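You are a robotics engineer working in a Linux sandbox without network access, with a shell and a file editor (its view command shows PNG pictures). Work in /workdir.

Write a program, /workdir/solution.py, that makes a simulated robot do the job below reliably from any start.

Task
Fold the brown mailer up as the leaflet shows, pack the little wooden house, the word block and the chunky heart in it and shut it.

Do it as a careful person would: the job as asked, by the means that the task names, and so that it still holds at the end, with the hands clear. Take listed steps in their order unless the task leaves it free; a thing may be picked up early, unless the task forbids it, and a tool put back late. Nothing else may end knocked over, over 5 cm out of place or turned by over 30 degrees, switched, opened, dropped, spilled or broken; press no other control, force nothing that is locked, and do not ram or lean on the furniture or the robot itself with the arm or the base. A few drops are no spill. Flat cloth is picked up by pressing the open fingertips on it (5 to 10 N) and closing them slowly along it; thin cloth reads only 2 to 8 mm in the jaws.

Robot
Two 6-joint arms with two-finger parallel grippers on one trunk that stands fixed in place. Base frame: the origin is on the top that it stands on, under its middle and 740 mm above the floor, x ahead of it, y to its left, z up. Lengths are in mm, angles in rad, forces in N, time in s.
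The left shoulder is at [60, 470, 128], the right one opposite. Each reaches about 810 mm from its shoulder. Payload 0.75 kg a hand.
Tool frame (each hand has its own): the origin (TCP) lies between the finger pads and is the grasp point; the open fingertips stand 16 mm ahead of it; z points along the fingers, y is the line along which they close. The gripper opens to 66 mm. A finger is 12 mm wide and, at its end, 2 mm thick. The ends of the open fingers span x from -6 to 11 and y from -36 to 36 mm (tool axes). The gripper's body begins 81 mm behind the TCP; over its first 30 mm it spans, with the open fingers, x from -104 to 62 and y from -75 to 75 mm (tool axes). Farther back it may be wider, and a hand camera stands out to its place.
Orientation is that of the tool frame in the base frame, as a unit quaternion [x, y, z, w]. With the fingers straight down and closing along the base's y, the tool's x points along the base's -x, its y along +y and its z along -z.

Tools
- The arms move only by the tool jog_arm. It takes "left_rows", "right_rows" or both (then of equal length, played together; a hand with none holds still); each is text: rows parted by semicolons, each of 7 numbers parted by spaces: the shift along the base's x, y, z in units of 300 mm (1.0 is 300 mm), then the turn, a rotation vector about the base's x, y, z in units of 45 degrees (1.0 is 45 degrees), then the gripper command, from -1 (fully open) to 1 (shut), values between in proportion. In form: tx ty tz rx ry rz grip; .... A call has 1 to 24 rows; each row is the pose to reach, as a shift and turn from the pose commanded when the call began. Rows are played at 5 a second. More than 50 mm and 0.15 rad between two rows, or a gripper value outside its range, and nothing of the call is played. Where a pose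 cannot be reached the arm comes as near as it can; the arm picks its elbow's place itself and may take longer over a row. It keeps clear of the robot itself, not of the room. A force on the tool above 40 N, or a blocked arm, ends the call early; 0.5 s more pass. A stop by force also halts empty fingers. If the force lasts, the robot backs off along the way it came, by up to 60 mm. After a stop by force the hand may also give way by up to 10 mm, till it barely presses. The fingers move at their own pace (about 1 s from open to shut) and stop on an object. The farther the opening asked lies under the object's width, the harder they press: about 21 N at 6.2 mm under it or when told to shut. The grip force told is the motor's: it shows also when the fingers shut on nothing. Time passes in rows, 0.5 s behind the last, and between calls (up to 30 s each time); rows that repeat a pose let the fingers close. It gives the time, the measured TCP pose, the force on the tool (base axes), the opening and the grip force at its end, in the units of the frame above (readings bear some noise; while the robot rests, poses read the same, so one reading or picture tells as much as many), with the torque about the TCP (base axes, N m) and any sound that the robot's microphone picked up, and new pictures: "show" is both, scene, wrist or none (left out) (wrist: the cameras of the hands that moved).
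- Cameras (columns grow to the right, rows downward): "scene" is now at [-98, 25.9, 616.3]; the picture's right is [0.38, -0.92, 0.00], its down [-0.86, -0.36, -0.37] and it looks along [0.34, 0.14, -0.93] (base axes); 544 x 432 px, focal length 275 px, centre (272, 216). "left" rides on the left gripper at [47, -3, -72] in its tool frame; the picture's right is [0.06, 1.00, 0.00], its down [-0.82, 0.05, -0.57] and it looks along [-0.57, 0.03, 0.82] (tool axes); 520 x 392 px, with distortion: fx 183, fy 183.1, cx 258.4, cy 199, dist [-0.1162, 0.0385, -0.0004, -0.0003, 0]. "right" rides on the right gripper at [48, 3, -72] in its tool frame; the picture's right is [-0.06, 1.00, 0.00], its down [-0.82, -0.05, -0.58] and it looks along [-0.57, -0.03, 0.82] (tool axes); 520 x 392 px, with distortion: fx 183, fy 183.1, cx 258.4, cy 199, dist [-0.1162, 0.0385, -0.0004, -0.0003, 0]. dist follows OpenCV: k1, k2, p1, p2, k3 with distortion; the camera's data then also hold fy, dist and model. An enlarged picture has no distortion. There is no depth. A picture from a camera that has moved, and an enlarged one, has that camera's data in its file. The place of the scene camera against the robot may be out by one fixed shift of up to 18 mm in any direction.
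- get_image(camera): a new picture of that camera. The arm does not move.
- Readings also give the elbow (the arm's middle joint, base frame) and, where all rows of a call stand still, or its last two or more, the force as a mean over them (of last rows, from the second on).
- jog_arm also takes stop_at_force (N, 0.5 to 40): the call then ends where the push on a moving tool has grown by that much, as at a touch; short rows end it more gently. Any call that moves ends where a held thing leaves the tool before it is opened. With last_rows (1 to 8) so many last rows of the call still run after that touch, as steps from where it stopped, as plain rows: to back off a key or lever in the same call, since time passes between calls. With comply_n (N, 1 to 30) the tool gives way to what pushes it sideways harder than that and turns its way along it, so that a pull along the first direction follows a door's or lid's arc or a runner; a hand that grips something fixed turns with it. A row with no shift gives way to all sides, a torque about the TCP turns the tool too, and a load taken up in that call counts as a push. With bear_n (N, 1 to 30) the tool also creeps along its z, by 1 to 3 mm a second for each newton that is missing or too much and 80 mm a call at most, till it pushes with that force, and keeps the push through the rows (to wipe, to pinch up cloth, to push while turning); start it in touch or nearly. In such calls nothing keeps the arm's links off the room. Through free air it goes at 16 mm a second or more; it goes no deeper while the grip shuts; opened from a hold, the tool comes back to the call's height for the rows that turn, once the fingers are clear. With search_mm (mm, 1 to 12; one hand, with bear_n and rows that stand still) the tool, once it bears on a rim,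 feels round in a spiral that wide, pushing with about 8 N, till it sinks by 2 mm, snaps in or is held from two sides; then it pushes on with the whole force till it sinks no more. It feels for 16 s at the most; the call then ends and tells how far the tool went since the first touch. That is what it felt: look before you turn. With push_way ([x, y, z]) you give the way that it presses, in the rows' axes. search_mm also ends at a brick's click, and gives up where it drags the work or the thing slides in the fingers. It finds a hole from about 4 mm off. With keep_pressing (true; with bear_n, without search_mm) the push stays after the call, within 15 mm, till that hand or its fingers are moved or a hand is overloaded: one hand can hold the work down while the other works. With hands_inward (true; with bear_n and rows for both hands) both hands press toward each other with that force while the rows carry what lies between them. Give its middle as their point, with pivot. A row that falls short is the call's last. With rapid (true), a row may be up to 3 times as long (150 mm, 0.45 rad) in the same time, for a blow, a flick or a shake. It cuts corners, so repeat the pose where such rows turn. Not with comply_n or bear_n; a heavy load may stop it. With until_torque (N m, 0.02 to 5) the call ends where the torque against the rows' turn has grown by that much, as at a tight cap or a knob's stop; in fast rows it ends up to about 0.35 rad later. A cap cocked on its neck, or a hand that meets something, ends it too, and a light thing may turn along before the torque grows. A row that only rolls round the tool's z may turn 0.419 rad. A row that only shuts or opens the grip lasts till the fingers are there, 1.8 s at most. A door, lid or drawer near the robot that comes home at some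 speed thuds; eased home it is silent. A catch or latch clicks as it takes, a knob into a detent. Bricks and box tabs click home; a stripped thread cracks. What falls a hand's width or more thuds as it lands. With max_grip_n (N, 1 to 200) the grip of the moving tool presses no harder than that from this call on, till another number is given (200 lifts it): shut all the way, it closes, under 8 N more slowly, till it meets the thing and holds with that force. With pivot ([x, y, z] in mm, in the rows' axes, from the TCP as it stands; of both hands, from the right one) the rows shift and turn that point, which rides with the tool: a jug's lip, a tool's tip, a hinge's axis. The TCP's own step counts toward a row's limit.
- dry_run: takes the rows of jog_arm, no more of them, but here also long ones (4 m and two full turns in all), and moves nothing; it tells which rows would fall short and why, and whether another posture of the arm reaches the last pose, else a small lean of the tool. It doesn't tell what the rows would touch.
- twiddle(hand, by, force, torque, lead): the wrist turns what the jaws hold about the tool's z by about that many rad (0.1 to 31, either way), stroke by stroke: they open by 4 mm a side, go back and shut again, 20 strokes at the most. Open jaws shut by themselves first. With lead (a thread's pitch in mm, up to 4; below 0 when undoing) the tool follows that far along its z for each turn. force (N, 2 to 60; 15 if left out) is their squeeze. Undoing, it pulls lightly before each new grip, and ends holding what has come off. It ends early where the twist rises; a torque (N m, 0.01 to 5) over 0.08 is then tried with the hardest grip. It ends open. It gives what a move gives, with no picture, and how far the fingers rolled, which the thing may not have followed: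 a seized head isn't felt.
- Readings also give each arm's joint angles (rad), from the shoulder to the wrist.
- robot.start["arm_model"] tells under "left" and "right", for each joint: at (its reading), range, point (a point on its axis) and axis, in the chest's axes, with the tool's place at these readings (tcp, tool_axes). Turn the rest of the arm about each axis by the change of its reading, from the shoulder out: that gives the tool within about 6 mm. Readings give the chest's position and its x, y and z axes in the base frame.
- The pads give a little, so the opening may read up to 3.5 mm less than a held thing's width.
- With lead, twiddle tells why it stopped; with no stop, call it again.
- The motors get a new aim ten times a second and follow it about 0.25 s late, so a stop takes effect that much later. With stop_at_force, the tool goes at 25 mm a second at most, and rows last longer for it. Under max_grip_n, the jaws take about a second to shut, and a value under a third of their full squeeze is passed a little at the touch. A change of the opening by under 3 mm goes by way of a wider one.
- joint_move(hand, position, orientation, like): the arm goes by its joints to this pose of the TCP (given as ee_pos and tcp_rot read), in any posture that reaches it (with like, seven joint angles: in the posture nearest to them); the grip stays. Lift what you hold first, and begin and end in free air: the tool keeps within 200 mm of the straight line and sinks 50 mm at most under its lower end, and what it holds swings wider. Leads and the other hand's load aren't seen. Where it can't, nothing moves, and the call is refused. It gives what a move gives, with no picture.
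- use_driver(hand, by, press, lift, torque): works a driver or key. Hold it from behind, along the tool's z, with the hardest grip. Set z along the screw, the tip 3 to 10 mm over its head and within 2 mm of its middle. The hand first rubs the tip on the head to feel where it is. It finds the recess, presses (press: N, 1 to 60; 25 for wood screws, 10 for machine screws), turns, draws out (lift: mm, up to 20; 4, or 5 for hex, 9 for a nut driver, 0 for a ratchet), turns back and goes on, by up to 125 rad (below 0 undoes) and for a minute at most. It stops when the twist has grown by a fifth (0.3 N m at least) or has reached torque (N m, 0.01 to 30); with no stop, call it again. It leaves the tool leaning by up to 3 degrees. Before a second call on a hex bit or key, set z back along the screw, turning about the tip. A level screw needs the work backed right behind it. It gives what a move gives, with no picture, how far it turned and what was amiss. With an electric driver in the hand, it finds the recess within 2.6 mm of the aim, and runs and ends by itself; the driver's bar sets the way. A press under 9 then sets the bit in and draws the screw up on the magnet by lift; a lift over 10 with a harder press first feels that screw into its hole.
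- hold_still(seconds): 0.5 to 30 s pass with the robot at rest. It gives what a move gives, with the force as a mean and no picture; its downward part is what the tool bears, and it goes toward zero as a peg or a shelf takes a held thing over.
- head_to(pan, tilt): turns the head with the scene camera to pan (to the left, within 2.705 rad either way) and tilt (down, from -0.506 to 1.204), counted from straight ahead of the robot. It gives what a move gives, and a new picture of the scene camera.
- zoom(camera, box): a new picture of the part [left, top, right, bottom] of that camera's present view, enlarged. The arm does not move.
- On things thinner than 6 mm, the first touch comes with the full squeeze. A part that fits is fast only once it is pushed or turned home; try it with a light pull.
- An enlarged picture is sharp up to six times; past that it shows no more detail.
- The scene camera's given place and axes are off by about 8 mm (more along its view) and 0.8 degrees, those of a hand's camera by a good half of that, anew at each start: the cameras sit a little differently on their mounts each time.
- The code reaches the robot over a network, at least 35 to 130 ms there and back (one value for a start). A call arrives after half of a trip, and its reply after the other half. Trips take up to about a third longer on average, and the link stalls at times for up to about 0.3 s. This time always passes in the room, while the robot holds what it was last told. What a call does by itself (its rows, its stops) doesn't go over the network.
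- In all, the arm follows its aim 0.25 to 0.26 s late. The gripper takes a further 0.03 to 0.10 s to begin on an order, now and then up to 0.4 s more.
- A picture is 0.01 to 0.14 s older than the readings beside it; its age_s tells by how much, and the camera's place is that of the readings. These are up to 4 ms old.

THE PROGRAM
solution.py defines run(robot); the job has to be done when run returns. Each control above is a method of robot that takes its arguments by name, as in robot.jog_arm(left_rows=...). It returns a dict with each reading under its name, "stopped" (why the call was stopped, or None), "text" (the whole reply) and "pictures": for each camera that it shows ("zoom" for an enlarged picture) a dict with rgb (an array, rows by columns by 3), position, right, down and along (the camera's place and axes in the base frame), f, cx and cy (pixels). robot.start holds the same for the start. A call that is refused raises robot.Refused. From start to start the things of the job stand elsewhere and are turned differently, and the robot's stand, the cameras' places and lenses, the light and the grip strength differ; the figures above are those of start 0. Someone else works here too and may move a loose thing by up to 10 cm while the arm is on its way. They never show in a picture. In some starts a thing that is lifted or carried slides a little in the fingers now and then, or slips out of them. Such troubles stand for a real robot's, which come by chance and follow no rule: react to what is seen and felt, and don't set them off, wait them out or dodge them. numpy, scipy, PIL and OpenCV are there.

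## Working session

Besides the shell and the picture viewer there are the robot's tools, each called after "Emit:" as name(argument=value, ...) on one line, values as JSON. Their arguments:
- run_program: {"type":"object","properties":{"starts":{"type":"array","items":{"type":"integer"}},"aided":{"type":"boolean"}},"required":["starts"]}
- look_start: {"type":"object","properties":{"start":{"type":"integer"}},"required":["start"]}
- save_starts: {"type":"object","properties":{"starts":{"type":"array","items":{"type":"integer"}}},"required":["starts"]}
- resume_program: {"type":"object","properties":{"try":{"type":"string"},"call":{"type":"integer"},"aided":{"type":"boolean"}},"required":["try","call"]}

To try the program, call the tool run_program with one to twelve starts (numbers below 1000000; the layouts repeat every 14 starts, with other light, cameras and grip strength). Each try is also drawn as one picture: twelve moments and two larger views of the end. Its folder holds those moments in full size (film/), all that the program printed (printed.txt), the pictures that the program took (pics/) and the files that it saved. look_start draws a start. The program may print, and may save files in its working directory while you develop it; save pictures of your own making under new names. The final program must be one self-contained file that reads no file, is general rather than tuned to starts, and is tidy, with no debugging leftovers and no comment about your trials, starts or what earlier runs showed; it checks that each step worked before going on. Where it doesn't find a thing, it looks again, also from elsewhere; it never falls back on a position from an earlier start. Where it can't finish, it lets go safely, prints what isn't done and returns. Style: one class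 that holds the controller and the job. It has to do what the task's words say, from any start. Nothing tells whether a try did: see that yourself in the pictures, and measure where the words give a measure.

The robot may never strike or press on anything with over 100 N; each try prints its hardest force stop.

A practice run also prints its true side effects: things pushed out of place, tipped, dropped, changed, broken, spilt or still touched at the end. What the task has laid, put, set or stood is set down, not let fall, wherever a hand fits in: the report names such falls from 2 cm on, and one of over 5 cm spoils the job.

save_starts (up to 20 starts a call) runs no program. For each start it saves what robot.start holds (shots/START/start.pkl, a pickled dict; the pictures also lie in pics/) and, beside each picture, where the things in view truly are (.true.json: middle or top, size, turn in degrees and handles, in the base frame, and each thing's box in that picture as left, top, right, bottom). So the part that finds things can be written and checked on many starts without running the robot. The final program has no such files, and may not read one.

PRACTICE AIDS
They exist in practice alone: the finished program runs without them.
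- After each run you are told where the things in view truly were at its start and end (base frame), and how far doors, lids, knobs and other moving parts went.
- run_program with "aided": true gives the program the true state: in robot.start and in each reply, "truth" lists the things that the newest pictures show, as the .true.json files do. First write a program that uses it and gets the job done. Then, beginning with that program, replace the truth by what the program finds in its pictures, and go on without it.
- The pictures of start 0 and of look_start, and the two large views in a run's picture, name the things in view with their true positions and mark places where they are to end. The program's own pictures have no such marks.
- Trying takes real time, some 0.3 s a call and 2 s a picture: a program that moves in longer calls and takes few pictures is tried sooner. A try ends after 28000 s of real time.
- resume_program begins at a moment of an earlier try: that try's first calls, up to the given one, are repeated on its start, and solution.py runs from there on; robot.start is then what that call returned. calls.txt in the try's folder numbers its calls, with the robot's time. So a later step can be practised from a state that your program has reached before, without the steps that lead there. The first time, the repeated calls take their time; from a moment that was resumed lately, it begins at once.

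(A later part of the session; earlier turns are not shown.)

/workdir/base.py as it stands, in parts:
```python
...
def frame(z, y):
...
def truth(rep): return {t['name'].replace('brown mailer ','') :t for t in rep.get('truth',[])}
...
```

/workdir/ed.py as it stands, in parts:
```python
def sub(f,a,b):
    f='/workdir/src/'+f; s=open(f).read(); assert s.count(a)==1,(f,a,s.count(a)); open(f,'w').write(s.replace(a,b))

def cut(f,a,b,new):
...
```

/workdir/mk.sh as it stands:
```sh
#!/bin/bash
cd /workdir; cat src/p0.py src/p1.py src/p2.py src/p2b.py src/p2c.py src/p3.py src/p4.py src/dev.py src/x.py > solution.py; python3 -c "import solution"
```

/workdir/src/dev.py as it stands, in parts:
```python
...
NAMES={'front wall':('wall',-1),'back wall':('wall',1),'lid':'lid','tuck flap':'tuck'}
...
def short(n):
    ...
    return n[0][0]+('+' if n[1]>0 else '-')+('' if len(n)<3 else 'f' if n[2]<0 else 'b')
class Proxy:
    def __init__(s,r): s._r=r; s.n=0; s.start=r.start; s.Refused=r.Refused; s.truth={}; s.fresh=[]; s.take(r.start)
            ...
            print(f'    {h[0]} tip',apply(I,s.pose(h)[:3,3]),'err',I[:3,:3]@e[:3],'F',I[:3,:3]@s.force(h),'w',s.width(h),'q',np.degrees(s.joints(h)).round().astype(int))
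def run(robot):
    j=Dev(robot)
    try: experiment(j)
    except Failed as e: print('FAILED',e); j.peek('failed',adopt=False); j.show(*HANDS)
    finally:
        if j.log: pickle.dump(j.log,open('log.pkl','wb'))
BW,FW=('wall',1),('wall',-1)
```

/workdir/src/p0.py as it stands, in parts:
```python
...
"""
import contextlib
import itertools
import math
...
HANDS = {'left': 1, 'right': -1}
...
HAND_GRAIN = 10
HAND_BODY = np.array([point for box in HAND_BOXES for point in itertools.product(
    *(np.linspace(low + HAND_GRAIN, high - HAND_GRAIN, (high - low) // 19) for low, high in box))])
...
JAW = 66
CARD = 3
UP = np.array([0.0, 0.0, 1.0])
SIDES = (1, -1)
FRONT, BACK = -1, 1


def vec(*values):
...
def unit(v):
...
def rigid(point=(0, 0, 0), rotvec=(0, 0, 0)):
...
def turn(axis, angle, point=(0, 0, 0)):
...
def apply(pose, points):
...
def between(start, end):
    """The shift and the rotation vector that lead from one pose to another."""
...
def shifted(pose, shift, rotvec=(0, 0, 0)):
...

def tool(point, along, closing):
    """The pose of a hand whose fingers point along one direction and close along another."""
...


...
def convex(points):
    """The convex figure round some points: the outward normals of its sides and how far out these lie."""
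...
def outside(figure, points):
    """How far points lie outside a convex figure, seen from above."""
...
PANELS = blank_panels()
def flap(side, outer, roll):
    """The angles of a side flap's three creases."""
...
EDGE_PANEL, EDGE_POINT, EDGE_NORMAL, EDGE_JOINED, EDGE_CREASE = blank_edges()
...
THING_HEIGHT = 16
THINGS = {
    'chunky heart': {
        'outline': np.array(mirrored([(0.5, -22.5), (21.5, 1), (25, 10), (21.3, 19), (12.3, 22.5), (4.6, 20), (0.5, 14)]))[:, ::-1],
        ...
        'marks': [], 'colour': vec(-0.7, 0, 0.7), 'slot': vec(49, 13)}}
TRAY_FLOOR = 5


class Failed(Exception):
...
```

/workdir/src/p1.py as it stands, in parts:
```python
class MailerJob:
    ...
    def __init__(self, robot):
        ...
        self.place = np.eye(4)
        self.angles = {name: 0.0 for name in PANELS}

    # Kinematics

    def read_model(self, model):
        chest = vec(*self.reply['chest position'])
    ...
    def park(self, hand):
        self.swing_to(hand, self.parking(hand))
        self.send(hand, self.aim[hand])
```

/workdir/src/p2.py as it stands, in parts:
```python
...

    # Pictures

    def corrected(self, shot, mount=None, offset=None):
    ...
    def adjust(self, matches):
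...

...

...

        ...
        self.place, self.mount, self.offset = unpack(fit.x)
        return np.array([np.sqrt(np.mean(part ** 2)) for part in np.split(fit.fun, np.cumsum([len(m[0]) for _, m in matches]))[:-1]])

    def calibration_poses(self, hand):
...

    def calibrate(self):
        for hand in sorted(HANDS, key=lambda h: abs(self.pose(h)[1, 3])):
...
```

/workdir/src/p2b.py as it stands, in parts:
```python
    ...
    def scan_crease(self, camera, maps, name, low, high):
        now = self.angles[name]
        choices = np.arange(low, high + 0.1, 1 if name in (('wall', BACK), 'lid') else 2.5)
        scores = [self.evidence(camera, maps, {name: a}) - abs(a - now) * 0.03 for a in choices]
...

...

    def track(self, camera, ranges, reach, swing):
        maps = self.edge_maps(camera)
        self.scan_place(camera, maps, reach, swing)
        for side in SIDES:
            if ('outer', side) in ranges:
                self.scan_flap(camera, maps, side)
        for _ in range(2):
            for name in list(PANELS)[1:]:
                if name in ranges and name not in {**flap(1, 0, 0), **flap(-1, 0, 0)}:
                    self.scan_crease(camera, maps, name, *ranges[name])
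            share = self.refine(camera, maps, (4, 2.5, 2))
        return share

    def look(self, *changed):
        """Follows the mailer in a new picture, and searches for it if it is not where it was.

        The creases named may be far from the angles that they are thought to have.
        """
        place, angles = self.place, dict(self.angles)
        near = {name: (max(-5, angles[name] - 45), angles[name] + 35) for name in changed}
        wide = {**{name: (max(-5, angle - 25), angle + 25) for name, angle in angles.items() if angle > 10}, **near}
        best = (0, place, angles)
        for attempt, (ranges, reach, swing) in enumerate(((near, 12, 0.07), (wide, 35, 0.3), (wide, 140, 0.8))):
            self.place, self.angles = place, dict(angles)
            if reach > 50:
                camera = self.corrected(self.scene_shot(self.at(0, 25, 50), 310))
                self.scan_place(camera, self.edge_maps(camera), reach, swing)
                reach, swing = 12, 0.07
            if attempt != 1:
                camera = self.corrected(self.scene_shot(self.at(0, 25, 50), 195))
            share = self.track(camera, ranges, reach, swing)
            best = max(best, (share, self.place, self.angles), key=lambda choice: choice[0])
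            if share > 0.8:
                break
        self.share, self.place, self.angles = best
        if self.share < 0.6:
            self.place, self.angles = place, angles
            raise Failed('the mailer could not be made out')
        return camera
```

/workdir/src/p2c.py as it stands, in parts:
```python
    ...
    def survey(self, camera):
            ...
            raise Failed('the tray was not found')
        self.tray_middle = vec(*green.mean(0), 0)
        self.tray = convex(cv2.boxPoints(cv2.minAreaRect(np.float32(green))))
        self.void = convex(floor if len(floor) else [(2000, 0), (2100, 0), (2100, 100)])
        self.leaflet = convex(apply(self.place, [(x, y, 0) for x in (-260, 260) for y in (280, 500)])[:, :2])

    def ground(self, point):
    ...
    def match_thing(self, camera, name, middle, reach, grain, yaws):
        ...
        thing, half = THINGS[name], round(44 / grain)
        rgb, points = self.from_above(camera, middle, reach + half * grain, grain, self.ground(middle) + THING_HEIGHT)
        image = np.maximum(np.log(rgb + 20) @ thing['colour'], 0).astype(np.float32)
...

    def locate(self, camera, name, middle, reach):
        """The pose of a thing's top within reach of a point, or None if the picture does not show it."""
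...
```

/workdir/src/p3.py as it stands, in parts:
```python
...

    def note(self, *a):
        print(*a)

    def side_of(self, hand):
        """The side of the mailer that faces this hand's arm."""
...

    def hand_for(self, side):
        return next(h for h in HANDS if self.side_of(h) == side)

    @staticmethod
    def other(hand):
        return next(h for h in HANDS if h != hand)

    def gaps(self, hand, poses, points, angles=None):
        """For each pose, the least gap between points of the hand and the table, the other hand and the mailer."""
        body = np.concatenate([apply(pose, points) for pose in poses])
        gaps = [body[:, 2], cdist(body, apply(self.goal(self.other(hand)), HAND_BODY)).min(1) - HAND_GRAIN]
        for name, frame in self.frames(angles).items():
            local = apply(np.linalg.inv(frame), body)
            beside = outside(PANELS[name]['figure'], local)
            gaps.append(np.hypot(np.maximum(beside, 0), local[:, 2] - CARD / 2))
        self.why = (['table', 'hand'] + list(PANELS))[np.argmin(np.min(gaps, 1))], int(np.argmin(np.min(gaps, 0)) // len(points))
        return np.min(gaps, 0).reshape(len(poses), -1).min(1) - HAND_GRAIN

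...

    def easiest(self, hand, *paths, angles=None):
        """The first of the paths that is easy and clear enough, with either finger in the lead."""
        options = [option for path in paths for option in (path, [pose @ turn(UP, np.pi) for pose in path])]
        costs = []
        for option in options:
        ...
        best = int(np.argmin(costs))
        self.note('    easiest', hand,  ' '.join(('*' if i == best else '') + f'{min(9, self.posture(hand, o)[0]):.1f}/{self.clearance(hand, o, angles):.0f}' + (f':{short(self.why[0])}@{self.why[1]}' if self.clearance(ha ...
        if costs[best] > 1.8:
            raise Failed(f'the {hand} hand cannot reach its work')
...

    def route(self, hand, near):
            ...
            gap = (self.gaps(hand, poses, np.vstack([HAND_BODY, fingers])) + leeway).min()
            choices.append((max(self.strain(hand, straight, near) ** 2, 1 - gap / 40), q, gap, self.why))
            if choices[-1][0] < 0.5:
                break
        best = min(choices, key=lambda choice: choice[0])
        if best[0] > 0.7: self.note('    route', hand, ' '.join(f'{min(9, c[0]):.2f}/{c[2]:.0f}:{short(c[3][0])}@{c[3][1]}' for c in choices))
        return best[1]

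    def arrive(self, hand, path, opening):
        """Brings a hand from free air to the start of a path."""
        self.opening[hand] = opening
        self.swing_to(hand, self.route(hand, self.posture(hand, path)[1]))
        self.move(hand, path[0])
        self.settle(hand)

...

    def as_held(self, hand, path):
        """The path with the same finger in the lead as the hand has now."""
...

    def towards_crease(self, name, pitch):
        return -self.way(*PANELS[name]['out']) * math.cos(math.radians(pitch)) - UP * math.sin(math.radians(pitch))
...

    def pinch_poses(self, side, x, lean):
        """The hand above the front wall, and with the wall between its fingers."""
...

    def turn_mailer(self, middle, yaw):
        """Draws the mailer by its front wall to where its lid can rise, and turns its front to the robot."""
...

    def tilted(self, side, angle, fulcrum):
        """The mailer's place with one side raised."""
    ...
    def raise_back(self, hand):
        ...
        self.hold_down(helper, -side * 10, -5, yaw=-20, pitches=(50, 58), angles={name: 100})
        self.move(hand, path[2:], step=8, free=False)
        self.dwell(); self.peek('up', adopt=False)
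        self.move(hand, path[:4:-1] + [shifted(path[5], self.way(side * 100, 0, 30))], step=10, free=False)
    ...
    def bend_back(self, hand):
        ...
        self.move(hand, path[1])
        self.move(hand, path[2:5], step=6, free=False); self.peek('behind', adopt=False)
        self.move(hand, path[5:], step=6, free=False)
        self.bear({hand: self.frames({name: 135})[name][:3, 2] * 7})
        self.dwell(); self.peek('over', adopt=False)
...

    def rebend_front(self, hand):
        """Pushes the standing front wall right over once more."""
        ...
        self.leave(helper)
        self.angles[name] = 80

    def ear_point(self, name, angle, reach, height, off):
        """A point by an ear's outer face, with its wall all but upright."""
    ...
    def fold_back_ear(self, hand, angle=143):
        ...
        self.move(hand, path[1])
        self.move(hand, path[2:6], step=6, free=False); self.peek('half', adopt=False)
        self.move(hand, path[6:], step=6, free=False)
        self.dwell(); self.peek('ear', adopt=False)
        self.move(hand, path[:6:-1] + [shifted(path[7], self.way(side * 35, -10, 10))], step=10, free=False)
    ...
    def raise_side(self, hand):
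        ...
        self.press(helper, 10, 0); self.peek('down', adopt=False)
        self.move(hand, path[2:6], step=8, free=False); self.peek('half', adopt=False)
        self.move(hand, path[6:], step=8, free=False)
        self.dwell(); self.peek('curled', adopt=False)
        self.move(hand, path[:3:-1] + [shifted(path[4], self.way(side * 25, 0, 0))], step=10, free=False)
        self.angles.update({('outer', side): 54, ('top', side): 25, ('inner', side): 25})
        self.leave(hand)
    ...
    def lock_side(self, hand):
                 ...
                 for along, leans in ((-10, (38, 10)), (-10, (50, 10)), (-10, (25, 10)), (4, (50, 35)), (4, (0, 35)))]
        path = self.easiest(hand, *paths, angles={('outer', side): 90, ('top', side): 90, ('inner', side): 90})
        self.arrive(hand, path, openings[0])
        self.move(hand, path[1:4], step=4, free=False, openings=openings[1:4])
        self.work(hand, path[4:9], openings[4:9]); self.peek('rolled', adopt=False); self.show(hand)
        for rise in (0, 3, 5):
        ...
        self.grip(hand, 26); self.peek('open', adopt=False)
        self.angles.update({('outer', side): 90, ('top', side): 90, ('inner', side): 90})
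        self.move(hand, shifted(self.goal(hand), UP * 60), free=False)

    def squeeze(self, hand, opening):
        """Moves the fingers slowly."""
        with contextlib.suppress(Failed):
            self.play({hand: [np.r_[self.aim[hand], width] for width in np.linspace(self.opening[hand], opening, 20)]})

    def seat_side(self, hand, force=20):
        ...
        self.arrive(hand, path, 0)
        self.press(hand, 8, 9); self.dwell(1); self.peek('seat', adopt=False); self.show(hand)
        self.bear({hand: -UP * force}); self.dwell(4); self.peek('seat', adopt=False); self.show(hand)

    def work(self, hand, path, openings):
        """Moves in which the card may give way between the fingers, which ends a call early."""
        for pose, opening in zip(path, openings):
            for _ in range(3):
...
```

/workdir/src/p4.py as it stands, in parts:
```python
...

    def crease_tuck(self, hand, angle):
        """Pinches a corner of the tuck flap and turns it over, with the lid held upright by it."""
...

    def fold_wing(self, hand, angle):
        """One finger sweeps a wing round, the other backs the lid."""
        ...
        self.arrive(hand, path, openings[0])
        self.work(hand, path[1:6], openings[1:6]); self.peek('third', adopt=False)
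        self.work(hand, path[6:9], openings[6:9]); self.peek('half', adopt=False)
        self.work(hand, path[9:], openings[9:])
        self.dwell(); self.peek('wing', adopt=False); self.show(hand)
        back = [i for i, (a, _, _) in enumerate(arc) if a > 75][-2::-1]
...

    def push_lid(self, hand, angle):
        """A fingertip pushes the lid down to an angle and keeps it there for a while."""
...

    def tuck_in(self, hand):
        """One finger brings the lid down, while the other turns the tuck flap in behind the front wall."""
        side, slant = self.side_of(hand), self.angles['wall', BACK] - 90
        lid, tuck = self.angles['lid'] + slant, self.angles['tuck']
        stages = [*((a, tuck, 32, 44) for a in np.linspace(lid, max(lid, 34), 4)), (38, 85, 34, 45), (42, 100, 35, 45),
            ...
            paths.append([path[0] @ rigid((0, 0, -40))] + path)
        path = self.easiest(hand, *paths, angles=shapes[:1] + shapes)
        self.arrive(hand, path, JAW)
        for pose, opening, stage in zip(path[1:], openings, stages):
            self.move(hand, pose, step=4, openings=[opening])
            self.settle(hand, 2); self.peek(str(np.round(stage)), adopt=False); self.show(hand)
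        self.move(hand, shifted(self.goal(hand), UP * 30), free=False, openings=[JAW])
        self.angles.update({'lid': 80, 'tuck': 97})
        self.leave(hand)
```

```bash
cd /workdir && cp -r src src_bak_054
python3 - <<'E'
import re
for f in ('p3.py','p4.py'):
    s=open('/workdir/src/'+f).read()
    s=re.sub(r"; self\.peek\((?:[^()]|\((?:[^()]|\([^()]*\))*\))*\)","",s)
    s=s.replace("; self.show(hand)","")
    open('/workdir/src/'+f,'w').write(s)
E
cat > e_.py <<'E'
from ed import sub,cut
sub('p0.py',"import contextlib\n","import collections\nimport contextlib\n")
sub('p0.py',"FRONT, BACK = -1, 1\n","FRONT, BACK = -1, 1\nFRONT_WALL, BACK_WALL = ('wall', FRONT), ('wall', BACK)\n")
sub('p0.py',"def tool(point","""def heading(pose):
    return math.atan2(pose[1, 0], pose[0, 0])


def tool(point""")
sub('p0.py',"TRAY_FLOOR = 5\n","TRAY_FLOOR = 5\nTRAY_TOP = 22\n")
sub('p1.py',"""        self.angles = {name: 0.0 for name in PANELS}
""","""        self.angles = {name: 0.0 for name in PANELS}
        self.tray = self.tray_middle = self.void = self.leaflet = None
        self.busy = []
        self.tries = collections.Counter()
""")
sub('p1.py',"""        self.send(hand, self.aim[hand])
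""","""        self.send(hand, self.aim[hand])
        self.busy = [other for other in self.busy if other != hand]
""")
# calibration
cut('p2.py',"    def calibrate(self):",None,'''    def sight_blank(self):
        for point in ((150, 0, 0), (150, 300, 0), (150, -300, 0), (450, 0, 0)):
            if self.find_blank(self.corrected(self.face(point))) > 0.3:
                return self.place
        raise Failed('the flat mailer was not found')

    def calibrate(self):
        """Looks at the flat blank from many sides. It must lie still for that, or all is done again."""
        for hand in sorted(HANDS, key=lambda h: abs(self.pose(h)[1, 3])):
            self.park(hand)
        for _ in range(4):
            before = self.sight_blank()
            shots = [self.scene_shot(self.at(0, 50, 0), 250)]
            for hand in HANDS:
                for pose in self.calibration_poses(hand):
                    strain, q = self.posture(hand, [pose])
                    if strain < 1:
                        self.swing_to(hand, q)
                        shots.append(self.hand_shot(hand))
                self.park(hand)
            if self.apart(before, self.sight_blank()) > 15:
                continue
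            matches = [(shot, match) for shot in shots if (match := self.match_blank(self.corrected(shot)))]
            counts = collections.Counter(shot[0] for shot, _ in matches)
            if counts['scene'] and min(counts[hand] for hand in HANDS) > 2 and self.adjust(matches) < 1:
                return
        raise Failed('the cameras could not be calibrated')
''')
sub('p2.py',"""        return np.array([np.sqrt(np.mean(part ** 2)) for part in np.split(fit.fun, np.cumsum([len(m[0]) for _, m in matches]))[:-1]])
""","""        return np.sqrt(np.mean(fit.fun ** 2))
""")
sub('p2.py',"""        \"\"\"Fits the blank's place, the cameras' mounts and the joints' offsets to the matched rims.\"\"\"""","""        \"\"\"Fits the blank's place, the cameras' mounts and the joints' offsets to the matched rims. Tells the error left.\"\"\"""")
sub('p2.py',"""    # Pictures
""","""    @staticmethod
    def apart(place, other):
        \"\"\"How far the floor's corners move from one place to another.\"\"\"
        corners = np.insert(PANELS['floor']['outline'], 2, 0, 1)
        return np.linalg.norm(apply(place, corners) - apply(other, corners), axis=1).max()

    def locked(self, side):
        return self.angles['outer', side] > 78 and self.angles['top', side] + self.angles['inner', side] > 160

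    # Pictures
""")
# tracker
cut('p2b.py',"    def track(self",None,'''    def track(self, camera, ranges, reach, swing):
        maps = self.edge_maps(camera)
        self.scan_place(camera, maps, reach, swing)
        for side in SIDES:
            if ('outer', side) in ranges:
                self.scan_flap(camera, maps, side)
        for _ in range(2):
            for name in list(PANELS)[1:]:
                if name in ranges and name not in {**flap(1, 0, 0), **flap(-1, 0, 0)}:
                    self.scan_crease(camera, maps, name, *ranges[name])
            share = self.refine(camera, maps, (4, 2.5, 2))
        return share, self.evidence(camera, maps, {})

    def look(self, changed=(), before=None):
        """Follows the mailer in a new picture, and searches for it if it is not where it was.

        The creases named may have any angle. A step may also have left the mailer as it was before.
        """
        guesses = [(self.place, self.angles), before or (self.place, self.angles)]
        fixed = {name for side in SIDES if self.locked(side) for name in flap(side, 0, 0)}
        camera = self.corrected(self.scene_shot(self.at(0, 25, 50), 195))
        best = (0, -np.inf, *guesses[0])
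        for (place, angles), play, reach, swing in ((guesses[0], 8, 12, 0.07), (guesses[1], 25, 35, 0.3),
                                                    (guesses[0], 25, 140, 0.8), (guesses[1], 25, 140, 0.8)):
            self.place, self.angles = place, dict(angles)
            ranges = {name: (max(-5, angle - play), angle + play) for name, angle in angles.items()
                      if angle > 10 and name not in fixed and (play > 10 or name in (BACK_WALL, 'lid'))}
            ranges.update({name: (-8, 112) for name in changed})
            if reach > 50:
                camera = self.corrected(self.scene_shot(self.at(0, 25, 50), 310))
                self.scan_place(camera, self.edge_maps(camera), reach, swing)
                camera, reach, swing = self.corrected(self.scene_shot(self.at(0, 25, 50), 195)), 12, 0.07
            best = max(best, (*self.track(camera, ranges, reach, swing), self.place, self.angles), key=lambda choice: choice[1])
            if best[0] > (0.8 if play < 10 else 0.7):
                break
        share, _, self.place, self.angles = best
        if share < 0.5:
            raise Failed('the mailer could not be made out')
        return share
''')
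sub('p2b.py',"name in (('wall', BACK), 'lid')","name in (BACK_WALL, 'lid')")
# survey, things
sub('p2c.py',"""        self.leaflet = convex(apply(self.place, [(x, y, 0) for x in (-260, 260) for y in (280, 500)])[:, :2])
""","""        self.leaflet = np.linalg.inv(self.place @ rigid((0, 270, 0)))

    def leaflet_gap(self, points):
        \"\"\"How far points are from the leaflet, which leans back.\"\"\"
        x, y, z = apply(self.leaflet, points).T
        return np.max([0.5 * z - 0.86 * y, np.abs(x) - 250, z - 280], 0)
""")
sub('p2c.py',"grain, self.ground(middle) + THING_HEIGHT)","grain, middle[2])")
cut('p2c.py',"    def locate(self",None,'''    def locate(self, camera, name, middle, reach, held=False):
        """The pose of a thing's top within reach of a point, or None if the picture does not show it."""
        _, pose = self.match_thing(camera, name, middle, reach, 2, np.radians(np.arange(0, 360, 10)))
        if not held:
            pose[2, 3] = self.ground(pose[:3, 3]) + THING_HEIGHT
        score, pose = self.match_thing(camera, name, pose[:3, 3], 6, 0.6, heading(pose) + np.radians(np.arange(-10, 11, 2)))
        return pose if score > 0.55 else None
''')
sub('p2c.py',"self.tray_middle = vec(*green.mean(0), 0)","self.tray_middle = vec(*green.mean(0), TRAY_FLOOR + THING_HEIGHT)")
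# moves
cut('p3.py',"    def note(self","    def side_of","")
cut('p3.py',"    def hand_for(self","    @staticmethod\n    def other","""    def hands_from_tray(self):
        \"\"\"The hand on the tray's side, and the other one.\"\"\"
        return sorted(HANDS, key=lambda hand: -HANDS[hand] * self.tray_middle[1])

""")
sub('p3.py',"the table, the other hand and the mailer.","all that it might strike.")
sub('p3.py',"""        gaps = [body[:, 2], cdist(body, apply(self.goal(self.other(hand)), HAND_BODY)).min(1) - HAND_GRAIN]
""","""        gaps = [body[:, 2], self.leaflet_gap(body), np.maximum(outside(self.tray, body), body[:, 2] - TRAY_TOP),
                cdist(body, apply(self.goal(self.other(hand)), HAND_BODY)).min(1) - HAND_GRAIN]
""")
cut('p3.py',"        self.why = (['table'","        return np.min(gaps, 0)","")
cut('p3.py',"        self.note('    easiest'","        if costs[best] > 1.8","")
sub('p3.py',", q, gap, self.why))",", q))")
cut('p3.py',"        best = min(choices, key=lambda choice: choice[0])\n        if best[0] > 0.7","    def arrive","        return min(choices, key=lambda choice: choice[0])[1]\n\n")
sub('p3.py',"""        self.opening[hand] = opening
        self.swing_to""","""        self.opening[hand] = opening
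        self.busy.append(hand)
        self.swing_to""")
cut('p3.py',"    def towards_crease(self","    def pinch_poses",'''    def front_ways(self, hand):
        """Ways for the fingers to point at the front wall from outside."""
        return [self.lean(self.side_of(hand), yaw, pitch) for yaw in (-90, -65, -45) for pitch in (50, 58, 66)]

    def scoop_front(self, hand, push=11, opening=36):
        """Creases the flat front wall: a fingertip on the table bears on its cut edge and lifts it by friction."""
        helper, inward = self.other(hand), self.way(0, 1, 0)
        along = max(self.side_of(hand) * vec(22, 45, -22, -45), key=lambda x: min(3, outside(self.void, self.at(x, -117, 0))))
        arc = [(0, 64, -7), (0, 64, 2), *((a, 57.2, 0) for a in range(0, 41, 8))]
        points = [self.on_panel(FRONT_WALL, angle, reach, along, off) for angle, reach, off in arc]
        self.hold_down(helper, along / 2, 17, yaw=5)
        path = self.easiest(hand, *(self.lower_finger(points, way, opening) for way in self.front_ways(hand)))
        crease = self.on_panel(FRONT_WALL, 0, 0, along) + path[0][:3, 3] - points[0]
        self.arrive(hand, path, opening)
        self.move(hand, path[1], step=3, free=False, push=-UP * 3)
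        self.move(hand, shifted(path[2], UP * (self.pose(hand)[2, 3] - path[2][2, 3])), step=3, free=False, push=inward * 2 - UP * 4)
        self.bear({hand: inward * push - UP * 2, helper: -inward * push / 2 - UP * 13})
        path = [shifted(pose, self.goal(hand)[:3, 3] - path[2][:3, 3]) for pose in path]
        self.move(hand, path[3:], step=3, free=False, push=lambda pose: push * unit(crease - pose[:3, 3]))
        self.dwell(2)
        self.move(hand, shifted(self.goal(hand), UP * 10 - inward * 30), step=8, free=False)
        self.leave(hand)
        self.leave(helper)
        self.angles[FRONT_WALL] = 15

    def bend_front(self, hand, opening=36):
        """Gets a finger under the creased front wall, pushes it right over and lets it come back."""
        side, helper, now = self.side_of(hand), self.other(hand), self.angles[FRONT_WALL]
        places = [(now, 66, 7), (now, 50, 5), *((a, 44, 0) for a in np.linspace(max(now, 40), 146, 8)),
                  *((a, 44, 0) for a in (125, 105, 88, 70)), (70, 50, 20)]
        points = [np.maximum(self.on_panel(FRONT_WALL, angle, reach, side * 25, off), (-np.inf, -np.inf, 2.5))
                  for angle, reach, off in places]
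        self.hold_down(helper, side * 12, 17, yaw=5)
        path = self.easiest(hand, *(self.lower_finger(points, way, opening) for way in self.front_ways(hand)))
        self.arrive(hand, path, opening)
        self.move(hand, path[1:10], step=6, free=False)
        self.dwell()
        self.move(hand, path[10:], step=10, free=False)
        self.leave(hand)
        self.leave(helper)
        self.angles[FRONT_WALL] = 78

''')
cut('p3.py',"    def as_held(self","    def front_ways","")
cut('p3.py',"    def turn_mailer(self","    def tilted",'''    def good_place(self, yaw=None):
        """Where the mailer in its present shape is best worked on, or best turned through a given yaw."""
        rim = np.einsum('nij,nj->ni', np.array(list(self.frames(place=np.eye(4)).values()))[EDGE_PANEL, :3], np.insert(EDGE_POINT, 3, 1, 1))
        support = [(0, 70, 0), *np.insert(PANELS['floor']['outline'], 2, 0, 1)]
        bases = [model['point'][0, :2] for model in self.model.values()]
        ideal = vec(215, -20 * np.sign(self.tray_middle[1]), -90)

        def place(x):
            return rigid((x[0], x[1], 0), UP * (math.radians(x[2]) if yaw is None else yaw))

        def costs(x):
            points = apply(place(x), rim)
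            room = vec(outside(self.void, apply(place(x), support)).min() - 5,
                       outside(self.tray, points[rim[:, 2] < 30]).min() - (33 if yaw is None else 18),
                       self.leaflet_gap(points).min() - 10, cdist(points[:, :2], bases).min() - 115,
                       np.linalg.norm(apply(place(x), (0, -52, 0))) - 140)
            return np.r_[(x - ideal) / (20, 30, 10), np.minimum(room, 0) / 3]

        return place(least_squares(costs, ideal).x)

    def move_mailer(self, hand):
        """Draws the mailer by its front wall to a good place. In a wide turn the lid swings away from the tray."""
        places, now, way = [self.good_place()], heading(self.place), np.sign(self.tray_middle[1])
        change = way * ((way * (heading(places[0]) - now) + 1) % (2 * np.pi) - 1)
        courses = [places]
        if abs(change) > 1:
            places = [self.good_place(now + change * t) for t in np.arange(12) / 12] + places
            courses = [places, places[:8]]
        grasps = [self.pinch_poses(self.side_of(hand), 0, lean) for lean in (0, 20)]
        path = self.easiest(hand, *(grasp + self.carrying(grasp[1], course) for course in courses for grasp in grasps))
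        self.take_hold(hand, path)
        try:
            self.move(hand, [shifted(pose, UP * 2) for pose in path[2:]] + path[-1:], step=10)
        finally:
            place = self.goal(hand) @ np.linalg.inv(path[1]) @ self.place
            self.place = rigid((*place[:2, 3], 0), UP * heading(place))
        self.let_go(hand)

''')
cut('p3.py',"    def rebend_front(self","    def ear_point","")
sub('p3.py',"""        self.move(hand, path[2:5], step=6, free=False)
        self.move(hand, path[5:], step=6, free=False)
""","""        self.move(hand, path[2:], step=6, free=False)
""")
sub('p3.py',"""        self.move(hand, path[2:6], step=6, free=False)
        self.move(hand, path[6:], step=6, free=False)
""","""        self.move(hand, path[2:], step=6, free=False)
""")
sub('p3.py',"""        self.move(hand, path[2:6], step=8, free=False)
        self.move(hand, path[6:], step=8, free=False)
""","""        self.move(hand, path[2:], step=8, free=False)
""")
sub('p3.py',"""        self.angles[name] = 80
    def flap_point""","""        self.angles[name] = 80

    def flap_point""")
sub('p3.py',"self.angles.update({('outer', side): 54, ('top', side): 25, ('inner', side): 25})","self.angles.update(flap(side, 54, 50))")
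sub('p3.py',"angles={('outer', side): 90, ('top', side): 90, ('inner', side): 90})","angles=flap(side, 90, 180))")
sub('p3.py',"""        self.angles.update({('outer', side): 90, ('top', side): 90, ('inner', side): 90})
        self.move(hand, shifted(self.goal(hand), UP * 60), free=False)
""","""        self.angles.update(flap(side, 90, 180))
        self.move(hand, shifted(self.goal(hand), UP * 60), free=False)
        self.leave(hand)
        self.let_go(helper)
""")
sub('p3.py',"""        self.press(hand, 8, 9); self.dwell(1)
        self.bear({hand: -UP * force}); self.dwell(4)
""","""        self.press(hand, 8, 9)
        self.dwell(1)
        self.bear({hand: -UP * force})
        self.dwell(4)
        self.release_side(hand)
""")
sub('p4.py',"""        self.move(hand, path[2:6], step=6, free=False)
        self.move(hand, path[6:], step=6, free=False)
""","""        self.move(hand, path[2:], step=6, free=False)
""")
sub('p4.py',"def crease_tuck(self, hand, angle):","def crease_tuck(self, hand, angle=111):")
sub('p4.py',"def fold_wing(self, hand, angle):","def fold_wing(self, hand, angle=155):")
sub('p4.py',"""        self.work(hand, path[1:6], openings[1:6])
        self.work(hand, path[6:9], openings[6:9])
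        self.work(hand, path[9:], openings[9:])
""","""        self.work(hand, path[1:], openings[1:])
""")
cut('p4.py',"    def push_lid(self","    def tuck_in",'''    def press_lid(self, hand):
        """A fingertip presses the lid home, with its flaps already inside."""
        side, now = self.side_of(hand), self.angles['lid']
        stages = [(now, 22), *((a, 0) for a in np.linspace(now, 181 - self.angles[BACK_WALL], 3))]
        frames = [self.frames({'lid': lid})['lid'] @ rigid((-side * 30, 192, -off)) for lid, off in stages]
        paths = [[self.touching(frame[:3, 3], frame[:3, 2], way, np.cross(frame[:3, 2], way) if across else frame[:3, 2]) for frame in frames]
                 for way in (self.lean(side, 0, 62), self.lean(side, 10, 70), self.lean(side, -10, 50)) for across in (True, False)]
        path = self.easiest(hand, *paths, angles=[{'lid': lid} for lid, _ in stages])
        self.arrive(hand, path, 0)
        self.move(hand, path[1:], step=4, free=False)
        self.bear({hand: -UP * 8})
        self.dwell()
        self.move(hand, shifted(self.goal(hand), UP * 30), free=False)
        self.angles.update({'lid': 180 - self.angles[BACK_WALL], 'tuck': 90})
        self.leave(hand)

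''')
sub('p4.py',"""        side, slant = self.side_of(hand), self.angles['wall', BACK] - 90
        lid, tuck""","""        side, helper, slant = self.side_of(hand), self.other(hand), self.angles[BACK_WALL] - 90
        lid, tuck""")
sub('p4.py',"""        path = self.easiest(hand, *paths, angles=shapes[:1] + shapes)
        self.arrive(hand, path, JAW)
        for pose, opening, stage in zip(path[1:], openings, stages):
""","""        self.hold_side(helper, 10)
        path = self.easiest(hand, *paths, angles=shapes[:1] + shapes)
        self.arrive(hand, path, JAW)
        for pose, opening in zip(path[1:], openings):
""")
sub('p4.py',"""        self.angles.update({'lid': 80, 'tuck': 97})
        self.leave(hand)
""","""        self.angles.update({'lid': 80, 'tuck': 97})
        self.leave(hand)
        self.release_side(helper)
""")
E
python3 e_.py
cat > src/p5.py <<'E'

    # Packing

    def find_thing(self, name):
        """Searches the tray, the mailer and the whole table for a thing, and then looks again with the hands' cameras."""
        for middle, reach in ((self.tray_middle, 150), (self.at(0, 0, 19), 150), (vec(150, 0, 18), 450)):
            pose = self.locate(self.corrected(self.scene_shot(middle, reach + 20)), name, middle, reach)
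            if pose is not None:
                return pose
        for hand in self.hands_from_tray():
            for x in (120, 280):
                middle = vec(x, HANDS[hand] * 230, 18)
                self.busy.append(hand)
                self.swing_to(hand, self.posture(hand, [tool(middle + UP * 170, -UP, vec(1, 0, 0) * HANDS[hand])])[1])
                pose = self.locate(self.corrected(self.hand_shot(hand)), name, middle, 220)
                self.park(hand)
                if pose is not None:
                    return pose
        raise Failed(f'the {name} was not found')

    def contents(self):
        """The outlines of the things in the mailer, in its frame."""
        middle = self.at(0, 0, CARD + THING_HEIGHT)
        camera = self.corrected(self.scene_shot(middle, 110))
        poses = {name: self.locate(camera, name, middle, 75) for name in THINGS}
        return {name: apply(np.linalg.inv(self.place) @ pose, np.insert(THINGS[name]['outline'], 2, 0, 1))[:, :2]
                for name, pose in poses.items() if pose is not None and self.ground(pose[:3, 3]) == CARD}

    @staticmethod
    def free_slot(name, others):
        """A place near a thing's own in which it has room, with the fingers beside it."""
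        outline = THINGS[name]['outline']
        x, y = outline.max(0)
        fingers = [(s * (x + 5), along) for s in SIDES for along in (-8, 0, 8)]
        points = np.vstack([fingers, *(outline * scale for scale in (0.3, 0.7)), *np.linspace(outline, np.roll(outline, 1, 0), 8)])
        slots = np.array(list(itertools.product(np.arange(x - 67, 67.1 - x), np.arange(y - 37, 44.1 - y))))
        room = np.min([np.full(len(slots), 3), *(outside(convex(other), points + slots[:, None]).min(1) for other in others)], 0)
        best = np.argmin(np.linalg.norm(slots - THINGS[name]['slot'], axis=1) - 4 * room)
        if room[best] < -2:
            raise Failed(f'there is no room for the {name}')
        return slots[best]

    def packing_path(self, hand, name, pose, slot):
        """The hand's poses above a thing, on it, and all the way to its slot. Also the thing's pose in the hand."""
        size, side = THINGS[name]['outline'][:, 0].max(), self.side_of(hand)
        pitch = math.radians(np.interp(slot[1], (-13, 13), (12, 25)))
        grip = tool(vec(0, 0, -9), vec(0, math.sin(pitch), -math.cos(pitch)), vec(1, 0, 0))

        def clear_of_walls(x):
            return turn(self.way(0, -np.sign(x), 0), math.radians(np.interp(abs(x) + size, (54, 66, 95, 125, 140), (0, 12, 12, -12, 0))))

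        x, y, _ = apply(np.linalg.inv(self.place), pose[:3, 3])
        low, high = (50 if abs(x) > 150 else 85), 85
        points = [vec(*pose[:2, 3], low), self.at(side * max(abs(x), 160), y, low), self.at(side * 150, slot[1], low)]
        inside = [self.place @ rigid((*point, z)) for point, z in (((side * 150, slot[1]), high), (slot, high), (slot, CARD + THING_HEIGHT))]
        for place in inside[1:]:
            place[:3, :3] = clear_of_walls(slot[0])[:3, :3] @ place[:3, :3]
        paths = []
        for half in (0, np.pi):
            grasp = pose @ turn(UP, half) @ grip
            if abs(y) < 70:
                grasp[:3, :3] = clear_of_walls(x)[:3, :3] @ grasp[:3, :3]
            change = (heading(self.place) - heading(pose) - half) % (2 * np.pi)
            for way in (change, change - 2 * np.pi):
                course = [points[0], *np.linspace(*points[:2], 3)[1:], *np.linspace(*points[1:], 5)[1:]]
                carry = [rigid(point, UP * (heading(pose) + half + way * t)) for point, t in zip(course, np.linspace(0, 1, 7))]
                paths.append([grasp @ rigid((0, 0, -80)), grasp] + [place @ grip for place in carry + inside])
        return paths, np.linalg.inv(grip)

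    def pack(self, name, others):
        """Takes a thing from where it lies and sets it down in the mailer."""
        slot, pose = self.free_slot(name, others), self.find_thing(name)
        hand = min(HANDS, key=lambda h: np.linalg.norm(pose[:3, 3] - self.model[h]['point'][0]))
        size = 2 * THINGS[name]['outline'][:, 0].max()
        for _ in range(4):
            paths, held = self.packing_path(hand, name, pose, slot)
            path = self.easiest(hand, *paths, either_finger=False)
            if hand in self.busy and np.abs(self.posture(hand, path)[1] - self.wanted[hand]).max() < 0.8:
                self.move(hand, path[0])
            else:
                if hand in self.busy:
                    self.leave(hand)
                self.arrive(hand, path, size + 14)
            before, pose = pose, self.locate(self.corrected(self.hand_shot(hand)), name, pose[:3, 3], 110)
            if pose is None:
                raise Failed(f'the {name} is gone from where it lay')
            if np.linalg.norm(pose[:3, 3] - before[:3, 3]) < 8 and abs(between(before, pose)[5]) < 0.3:
                break
        grasp = pose @ np.linalg.inv(before) @ path[1]
        self.move(hand, grasp @ rigid((0, 0, -22)))
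        self.settle(hand)
        self.move(hand, grasp, step=6)
        self.grip(hand, 0)
        if not size - 7 < self.width(hand) < size + 5:
            raise Failed(f'the {name} was not gripped well')
        try:
            self.set_down(hand, name, path[2:], held)
        except Failed:
            if self.width(hand) > size - 7:
                passed = np.argmin([np.linalg.norm(between(self.pose(hand), pose)[:3]) for pose in path[2:-1]])
                self.move(hand, path[2 + passed:0:-1], free=False)
            raise
        self.squeeze(hand, size + 6, size - 3)
        self.move(hand, shifted(self.goal(hand), UP * 65), step=8, free=False)
        self.leave(hand)

    def set_down(self, hand, name, path, held):
        """Carries a thing to the mailer's side, sees how it sits in the fingers, and lowers it on to the floor."""
        self.move(hand, path[:-2], step=20)
        shot = self.hand_shot(hand)
        expected = self.pose(hand) @ held
        seen = self.locate(self.corrected(shot), name, expected[:3, 3], 16, held=True)
        slid = np.zeros(3) if seen is None else self.way(0, 1, 0) * (self.way(0, 1, 0) @ (seen - expected)[:3, 3])
        *_, side, above, down = (shifted(pose, -slid) for pose in path)
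        self.move(hand, [side, above])
        self.settle(hand)
        self.move(hand, shifted(down, UP * 10), step=8)
        self.move(hand, shifted(down, -UP * 1.5), step=3, free=False, push=-UP * 2)

    def pack_things(self):
        """Packs until every thing is seen to lie well in the mailer, clear of the flaps that are to come in."""
        while True:
            self.look()
            inside = self.contents()
            left = [name for name in THINGS if name not in inside or not self.lies_well(name, inside)]
            if not left:
                return
            name = min(left, key=lambda name: self.tries[name])
            if self.tries[name] == 6:
                raise Failed(f'the {name} could not be packed')
            self.tries[name] += 1
            self.attempt(self.pack, name, [outline for other, outline in inside.items() if other != name])

    def lies_well(self, name, inside):
        """Whether a thing is off the walls and, while others are still to come, in its own part of the mailer."""
        low, high = inside[name].min(0), inside[name].max(0)
        own = THINGS[name]['slot'][0] + THINGS[name]['outline'][:, 0].max() * vec(-1, 1)
        at_home = low[0] > own[0] - 9 and high[0] < own[1] + 9
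        return min(low[0], -high[0]) > -74 and low[1] > -42 and (at_home or len(inside) == len(THINGS) or self.tries[name] > 3)
E
cat > src/p6.py <<'E'

    # The job

    def withdraw(self):
        """Frees the hands from whatever they were at, the last to come first, and parks them."""
        for hand in self.busy[::-1]:
            for _ in range(3):
                with contextlib.suppress(Failed):
                    if hand in self.busy:
                        if self.width(hand) > 1 and self.width(hand) > self.opening[hand] + 1:
                            self.grip(hand, min(JAW, max(36, self.width(hand) + 8)))
                        self.move(hand, self.pose(hand) @ rigid((0, 0, -45)), step=8, free=False)
                        self.leave(hand)

    def attempt(self, step, *arguments):
        try:
            step(*arguments)
        except Failed as reason:
            print(f'{step.__name__} broke off: {reason}')
            self.withdraw()

    def box_steps(self):
        """What is left of the box, in the leaflet's order: the step, the hands for its tries and the creases that it bends."""
        angles, (near, far) = self.angles, self.hands_from_tray()
        either = (far, far, near, far, near)
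        eared = {end: max(angles['ear', side, end] for side in SIDES) > 30 for end in (FRONT, BACK)}
        closer = sorted(HANDS, key=lambda hand: np.linalg.norm(self.at(0, -200, 0) - self.model[hand]['point'][1]))
        if angles[FRONT_WALL] < 8:
            yield self.scoop_front, (closer[0], *closer) * 3, [FRONT_WALL]
        if angles[FRONT_WALL] < 72 - 2 * self.tries['bend_front', closer[0]] and not eared[FRONT]:
            yield self.bend_front, (closer[0], *closer) * 2, [FRONT_WALL]
        if angles[BACK_WALL] < 30:
            yield self.raise_back, either, [BACK_WALL]
        if angles[BACK_WALL] < 82 - 2 * self.tries['bend_back', far] and not eared[BACK]:
            yield self.bend_back, either, [BACK_WALL]
        for end, fold in ((BACK, self.fold_back_ear), (FRONT, self.fold_front_ear)):
            for hand in (near, far):
                side = self.side_of(hand)
                if angles['ear', side, end] < 68 and angles['outer', side] < 35:
                    yield fold, (hand,) * 5, [('ear', side, end)]
        for hand in (near, far):
            side = self.side_of(hand)
            if angles['outer', side] < 35:
                yield self.raise_side, (hand,) * 5, [('outer', side)]
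            elif not self.locked(side):
                yield self.lock_side, (hand,) * 5, [('outer', side)]
            elif not self.tries['seat_side', hand]:
                yield self.seat_side, (hand,), [('outer', side)]

    def lid_steps(self):
        """What is left of shutting the lid."""
        angles, (near, far) = self.angles, self.hands_from_tray()
        either = (far, far, near, far, near)
        shut = angles['lid'] + angles[BACK_WALL] - 90
        if shut < 65:
            if angles['tuck'] < 48:
                yield self.crease_tuck, either, ['lid', 'tuck']
            for hand in (far, near):
                if angles['wing', self.side_of(hand)] < 83:
                    yield self.fold_wing, (hand,) * 4, [('wing', self.side_of(hand))]
            yield self.tuck_in, either, ['lid', 'tuck']
        elif shut < 87 or not self.tries['press_lid', far]:
            yield self.press_lid, either, ['lid']

    def work_through(self, steps):
        """Does the first step that is left and looks at what came of it, until none is left."""
        moves = 0
        while (task := next(steps(), None)):
            step, hands, changed = task
            key, before = (step.__name__, hands[0]), (self.place, dict(self.angles))
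            if self.tries[key] == len(hands):
                raise Failed(f'{step.__name__} did not succeed')
            if self.angles[FRONT_WALL] > 60 and self.angles['lid'] < 20 and moves < 3 and self.apart(self.place, self.good_place()) > 25:
                self.attempt(self.move_mailer, self.hands_from_tray()[moves != 2])
                moves, changed = moves + 1, [FRONT_WALL]
            else:
                self.attempt(step, hands[self.tries[key]])
                self.tries[key] += 1
                moves = 0
            self.look(changed, before)

    def run(self):
        stages = {'find the mailer': self.calibrate, 'find the tray': lambda: self.survey(self.corrected(('scene', self.view, self.view))),
                  'fold the box': lambda: self.work_through(self.box_steps), 'pack the things': self.pack_things,
                  'shut the lid': lambda: self.work_through(self.lid_steps)}
        for done, stage in enumerate(stages.values()):
            try:
                stage()
            except (Failed, self.robot.Refused) as reason:
                self.withdraw()
                print(f'Stopped, as {reason}. Not done: {", ".join(list(stages)[done:])}.')
                return
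        print('The mailer is folded, packed and shut.')
E
cat > e_.py <<'E'
from ed import sub,cut
sub('p3.py','''    def squeeze(self, hand, opening):
        """Moves the fingers slowly."""
        with contextlib.suppress(Failed):
            self.play({hand: [np.r_[self.aim[hand], width] for width in np.linspace(self.opening[hand], opening, 20)]})
''','''    def squeeze(self, hand, opening, start=None):
        """Moves the fingers slowly."""
        with contextlib.suppress(Failed):
            self.play({hand: [np.r_[self.aim[hand], width] for width in np.linspace(start or self.opening[hand], opening, 20)]})
''')
sub('p3.py',"def easiest(self, hand, *paths, angles=None):","def easiest(self, hand, *paths, angles=None, either_finger=True):")
sub('p3.py',"""        options = [option for path in paths for option in (path, [pose @ turn(UP, np.pi) for pose in path])]
""","""        options = [[pose @ turn(UP, half) for pose in path] for path in paths for half in (0, np.pi)[:1 + either_finger]]
""")
cut('dev.py',"class Proxy","def run(robot)",'''import time
def L(*a): print(*a,file=open('log.txt','a'))
def fmt(A,lim=2.5): return ' '.join(f'{short(k)}={v:.0f}' for k,v in sorted(A.items(),key=lambda kv:short(kv[0])) if abs(v)>lim)
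class Proxy:
    def __init__(s,r): s._r=r; s.n=0; s.start=r.start; s.Refused=r.Refused; s.truth={}; s.fresh=[]; s.take(r.start)
    def take(s,rep):
        if rep.get('truth'):
            new=[t['name'].replace('brown mailer ','') for t in rep['truth']]; s.fresh=s.fresh+new
            s.truth.update(zip(new,rep['truth']))
    def __getattr__(s,k):
        def f(**kw):
            s.n+=1
            try: rep=getattr(s._r,k)(**kw)
            except s.Refused as e: L('   REFUSED',s.n,k,str(e)[:300]); raise
            open('replies.txt','a').write(f'--- {s.n} {k} {kw}\\n'+rep['text']+'\\n')
            if rep.get('pictures'): s.take(rep)
            for l in rep['text'].split('\\n'):
                if not l.startswith(('stops so far','clock','left_','right_','chest','head pan','left joints allow','right joints allow')) and k in('jog_arm','joint_move','hold_still'): L('   >>',s.n,l[:150])
            return rep
        return f
class Dev(MailerJob):
    gauge=None; only=(); verbose=1; last={}
    def __init__(s,robot):
        s.log=[]; s.robot=Proxy(robot); s.t0=time.time()
        if 'scene' in robot.start.get('pictures',{}) and robot.start['clock']<1: super().__init__(s.robot)
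    def save(s,tag=None):
        os.makedirs('ck',exist_ok=True)
        pickle.dump(({k:v for k,v in s.__dict__.items() if k not in('robot','log','t0','verbose')},s.robot.n,s.robot.truth),open(f'ck/{tag or s.robot.n}.pkl','wb'))
    def load(s,path):
        d,s.robot.n,s.robot.truth=pickle.load(open(f'/workdir/runs/{path}.pkl','rb')); s.__dict__.update(d)
    def true_place(s):
        T=s.robot.truth; t=T['brown mailer']; yaw=np.radians(t['yaw']); P=rigid((*t['centre'][:2],0),UP*yaw)
        W={'front wall':(0,-52.5),'back wall':(0,52.5),'left outer wall':(-90.7,0),'right outer wall':(90.7,0)}
        ks=[k for k in W if k in s.robot.fresh]
        if len(ks)>1:
            a=np.array([W[k] for k in ks]+[(0,0)]); b=np.array([T[k]['pivot'][:2] for k in ks]+[t['centre'][:2]])
            r=least_squares(lambda x:np.r_[(a@rigid(rotvec=UP*x[2])[:2,:2].T+x[:2]-b).ravel(),(x[2]-yaw)*57],[*t['centre'][:2],yaw]).x
            P=rigid((r[0],r[1],0),UP*r[2])
        return P
    def true_angles(s): return {NAMES[k]:t['now'] for k,t in s.robot.truth.items() if k in NAMES and k in s.robot.fresh}
    def calibrate(s):
        super().calibrate()
        if s.robot.truth: s.gauge=s.place@np.linalg.inv(s.true_place()); e=between(s.true_place(),s.place); L('gauge',e[:3],np.degrees(e[5]).round(1))
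    def adjust(s,m): r=super().adjust(m); L('adjust',len(m),round(r,2)); return r
    def scene_shot(s,*a):
        s.robot.fresh=[]; s.shot=super().scene_shot(*a); return s.shot
    def peek(s,tag=''):
        if s.gauge is None: return
        s.scene_shot(s.at(0,25,50),195); e=between(s.place,s.gauge@s.true_place()); t=s.robot.truth['brown mailer']
        A={k:v for k,v in s.true_angles().items() if abs(v-s.last.get(k,0))>2.5}
        L(f"   #{s.robot.n} {tag}: moved {(s.place[:3,:3].T@e[:3])[:2]} {np.degrees(e[5]):.1f}"+(f" tilt{t['tilt']}" if t['tilt'] else ''),fmt(A,-1))
    def dwell(s,*a):
        super().dwell(*a)
        if s.verbose: s.peek('dwell')
    def arrive(s,hand,*a):
        super().arrive(hand,*a)
        if s.verbose>1: s.peek('arrived'); s.show(hand)
    def easiest(s,hand,*paths,**k):
        try: p=super().easiest(hand,*paths,**k)
        except Failed:
            L('   unreachable',hand,[(round(min(9,s.posture(hand,[x@turn(UP,h) for x in p])[0]),1),round(s.clearance(hand,[x@turn(UP,h) for x in p],k.get('angles')))) for p in paths for h in (0,np.pi)]); raise
        a,b=s.posture(hand,p)[0],s.clearance(hand,p,k.get('angles'))
        if a>0.8 or b<6: L(f'   tight {hand} {a:.1f}/{b:.0f}')
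        return p
    def look(s,changed=(),before=None):
        guess=(s.place.copy(),dict(s.angles)); t=time.time(); share=-1
        try: share=super().look(changed,before); return share
        finally:
            line=f"  #{s.robot.n} SEEN {share:.2f} {time.time()-t:.0f}s {s.place[:2,3].round()} {np.degrees(heading(s.place)):.0f} "+fmt({k:v for k,v in s.angles.items() if abs(v-(before or guess)[1][k])>2.5 or k in changed},-1); P=A=None
            if s.gauge is not None:
                P=s.gauge@s.true_place(); A=s.true_angles(); e=between(P,s.place); s.last={**s.last,**A}
                line+=f" | ERR {e[:2].round()} {np.degrees(e[5]):.0f} "+fmt({k:s.angles[k]-v for k,v in A.items() if short(k)[0] not in 'ti' or k=='tuck' or abs(s.angles[k]-v)>15},3.5)+''.join(f' {short(k)}:{v:.0f}' for k,v in A.items() if short(k)[:2] in('t+','t-') and ('outer',k[1]) in changed)
            L(line); cam=dict(s.corrected(s.shot)); s.log.append((s.robot.n,cam,P,A,guess,before,list(changed))); s.save()
    def attempt(s,step,*a):
        L(f"{step.__name__} {a[0]} #{s.robot.n} t={s.reply['clock']:.0f} real={time.time()-s.t0:.0f}")
        def wrapped(*a):
            try: step(*a)
            except Failed as e: L('   FAILED',s.robot.n,str(e)[:100]); s.peek('failed'); s.show(*s.busy); raise
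        wrapped.__name__=step.__name__
        super().attempt(wrapped,*a)
    def locate(s,cam,name,middle,reach,**k):
        p=super().locate(cam,name,middle,reach,**k); t=s.robot.truth.get(name)
        if p is not None or reach!=75: L('   locate',name[-5:],reach,None if p is None else (p[:3,3] if reach!=75 else apply(np.linalg.inv(s.place),p[:3,3])).round(),'' if p is None else round(np.degrees(heading(p))),'' if p is None or t is None or s.gauge is None else f"err {(p[:3,3]-UP*8-apply(s.gauge,t['centre'])).round()} tilt{t.get('tilt')}")
        return p
    def show(s,*hands):
        for h in hands:
            I=np.linalg.inv(s.place); e=between(s.goal(h),s.pose(h))
            L(f'    {h[0]} tip',apply(I,s.pose(h)[:3,3]),'err',I[:3,:3]@e[:3],'F',I[:3,:3]@s.force(h),'w',s.width(h),'q',np.degrees(s.joints(h)).round().astype(int))
''')
cut('dev.py',"def run(robot)",None,'''def run(robot):
    j=Dev(robot)
    try: experiment(j)
    except Failed as e: print('FAILED',e); L('FAILED',e); j.peek('failed'); j.show(*HANDS)
    finally:
        L(f"end #{j.robot.n} t={j.reply['clock']:.0f} real={time.time()-j.t0:.0f}")
        if j.log: pickle.dump(j.log,open('log.pkl','wb'))
BW,FW=('wall',1),('wall',-1)
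''')
E
python3 e_.py
cat > src/x.py <<'E'

def experiment(j):
    j.run()
E
sed -i 's#src/p4.py#src/p4.py src/p5.py src/p6.py#' mk.sh; ./mk.sh; grep -n "peek\|show(\|note(" src/p*.py
```

```text
(no output)
```

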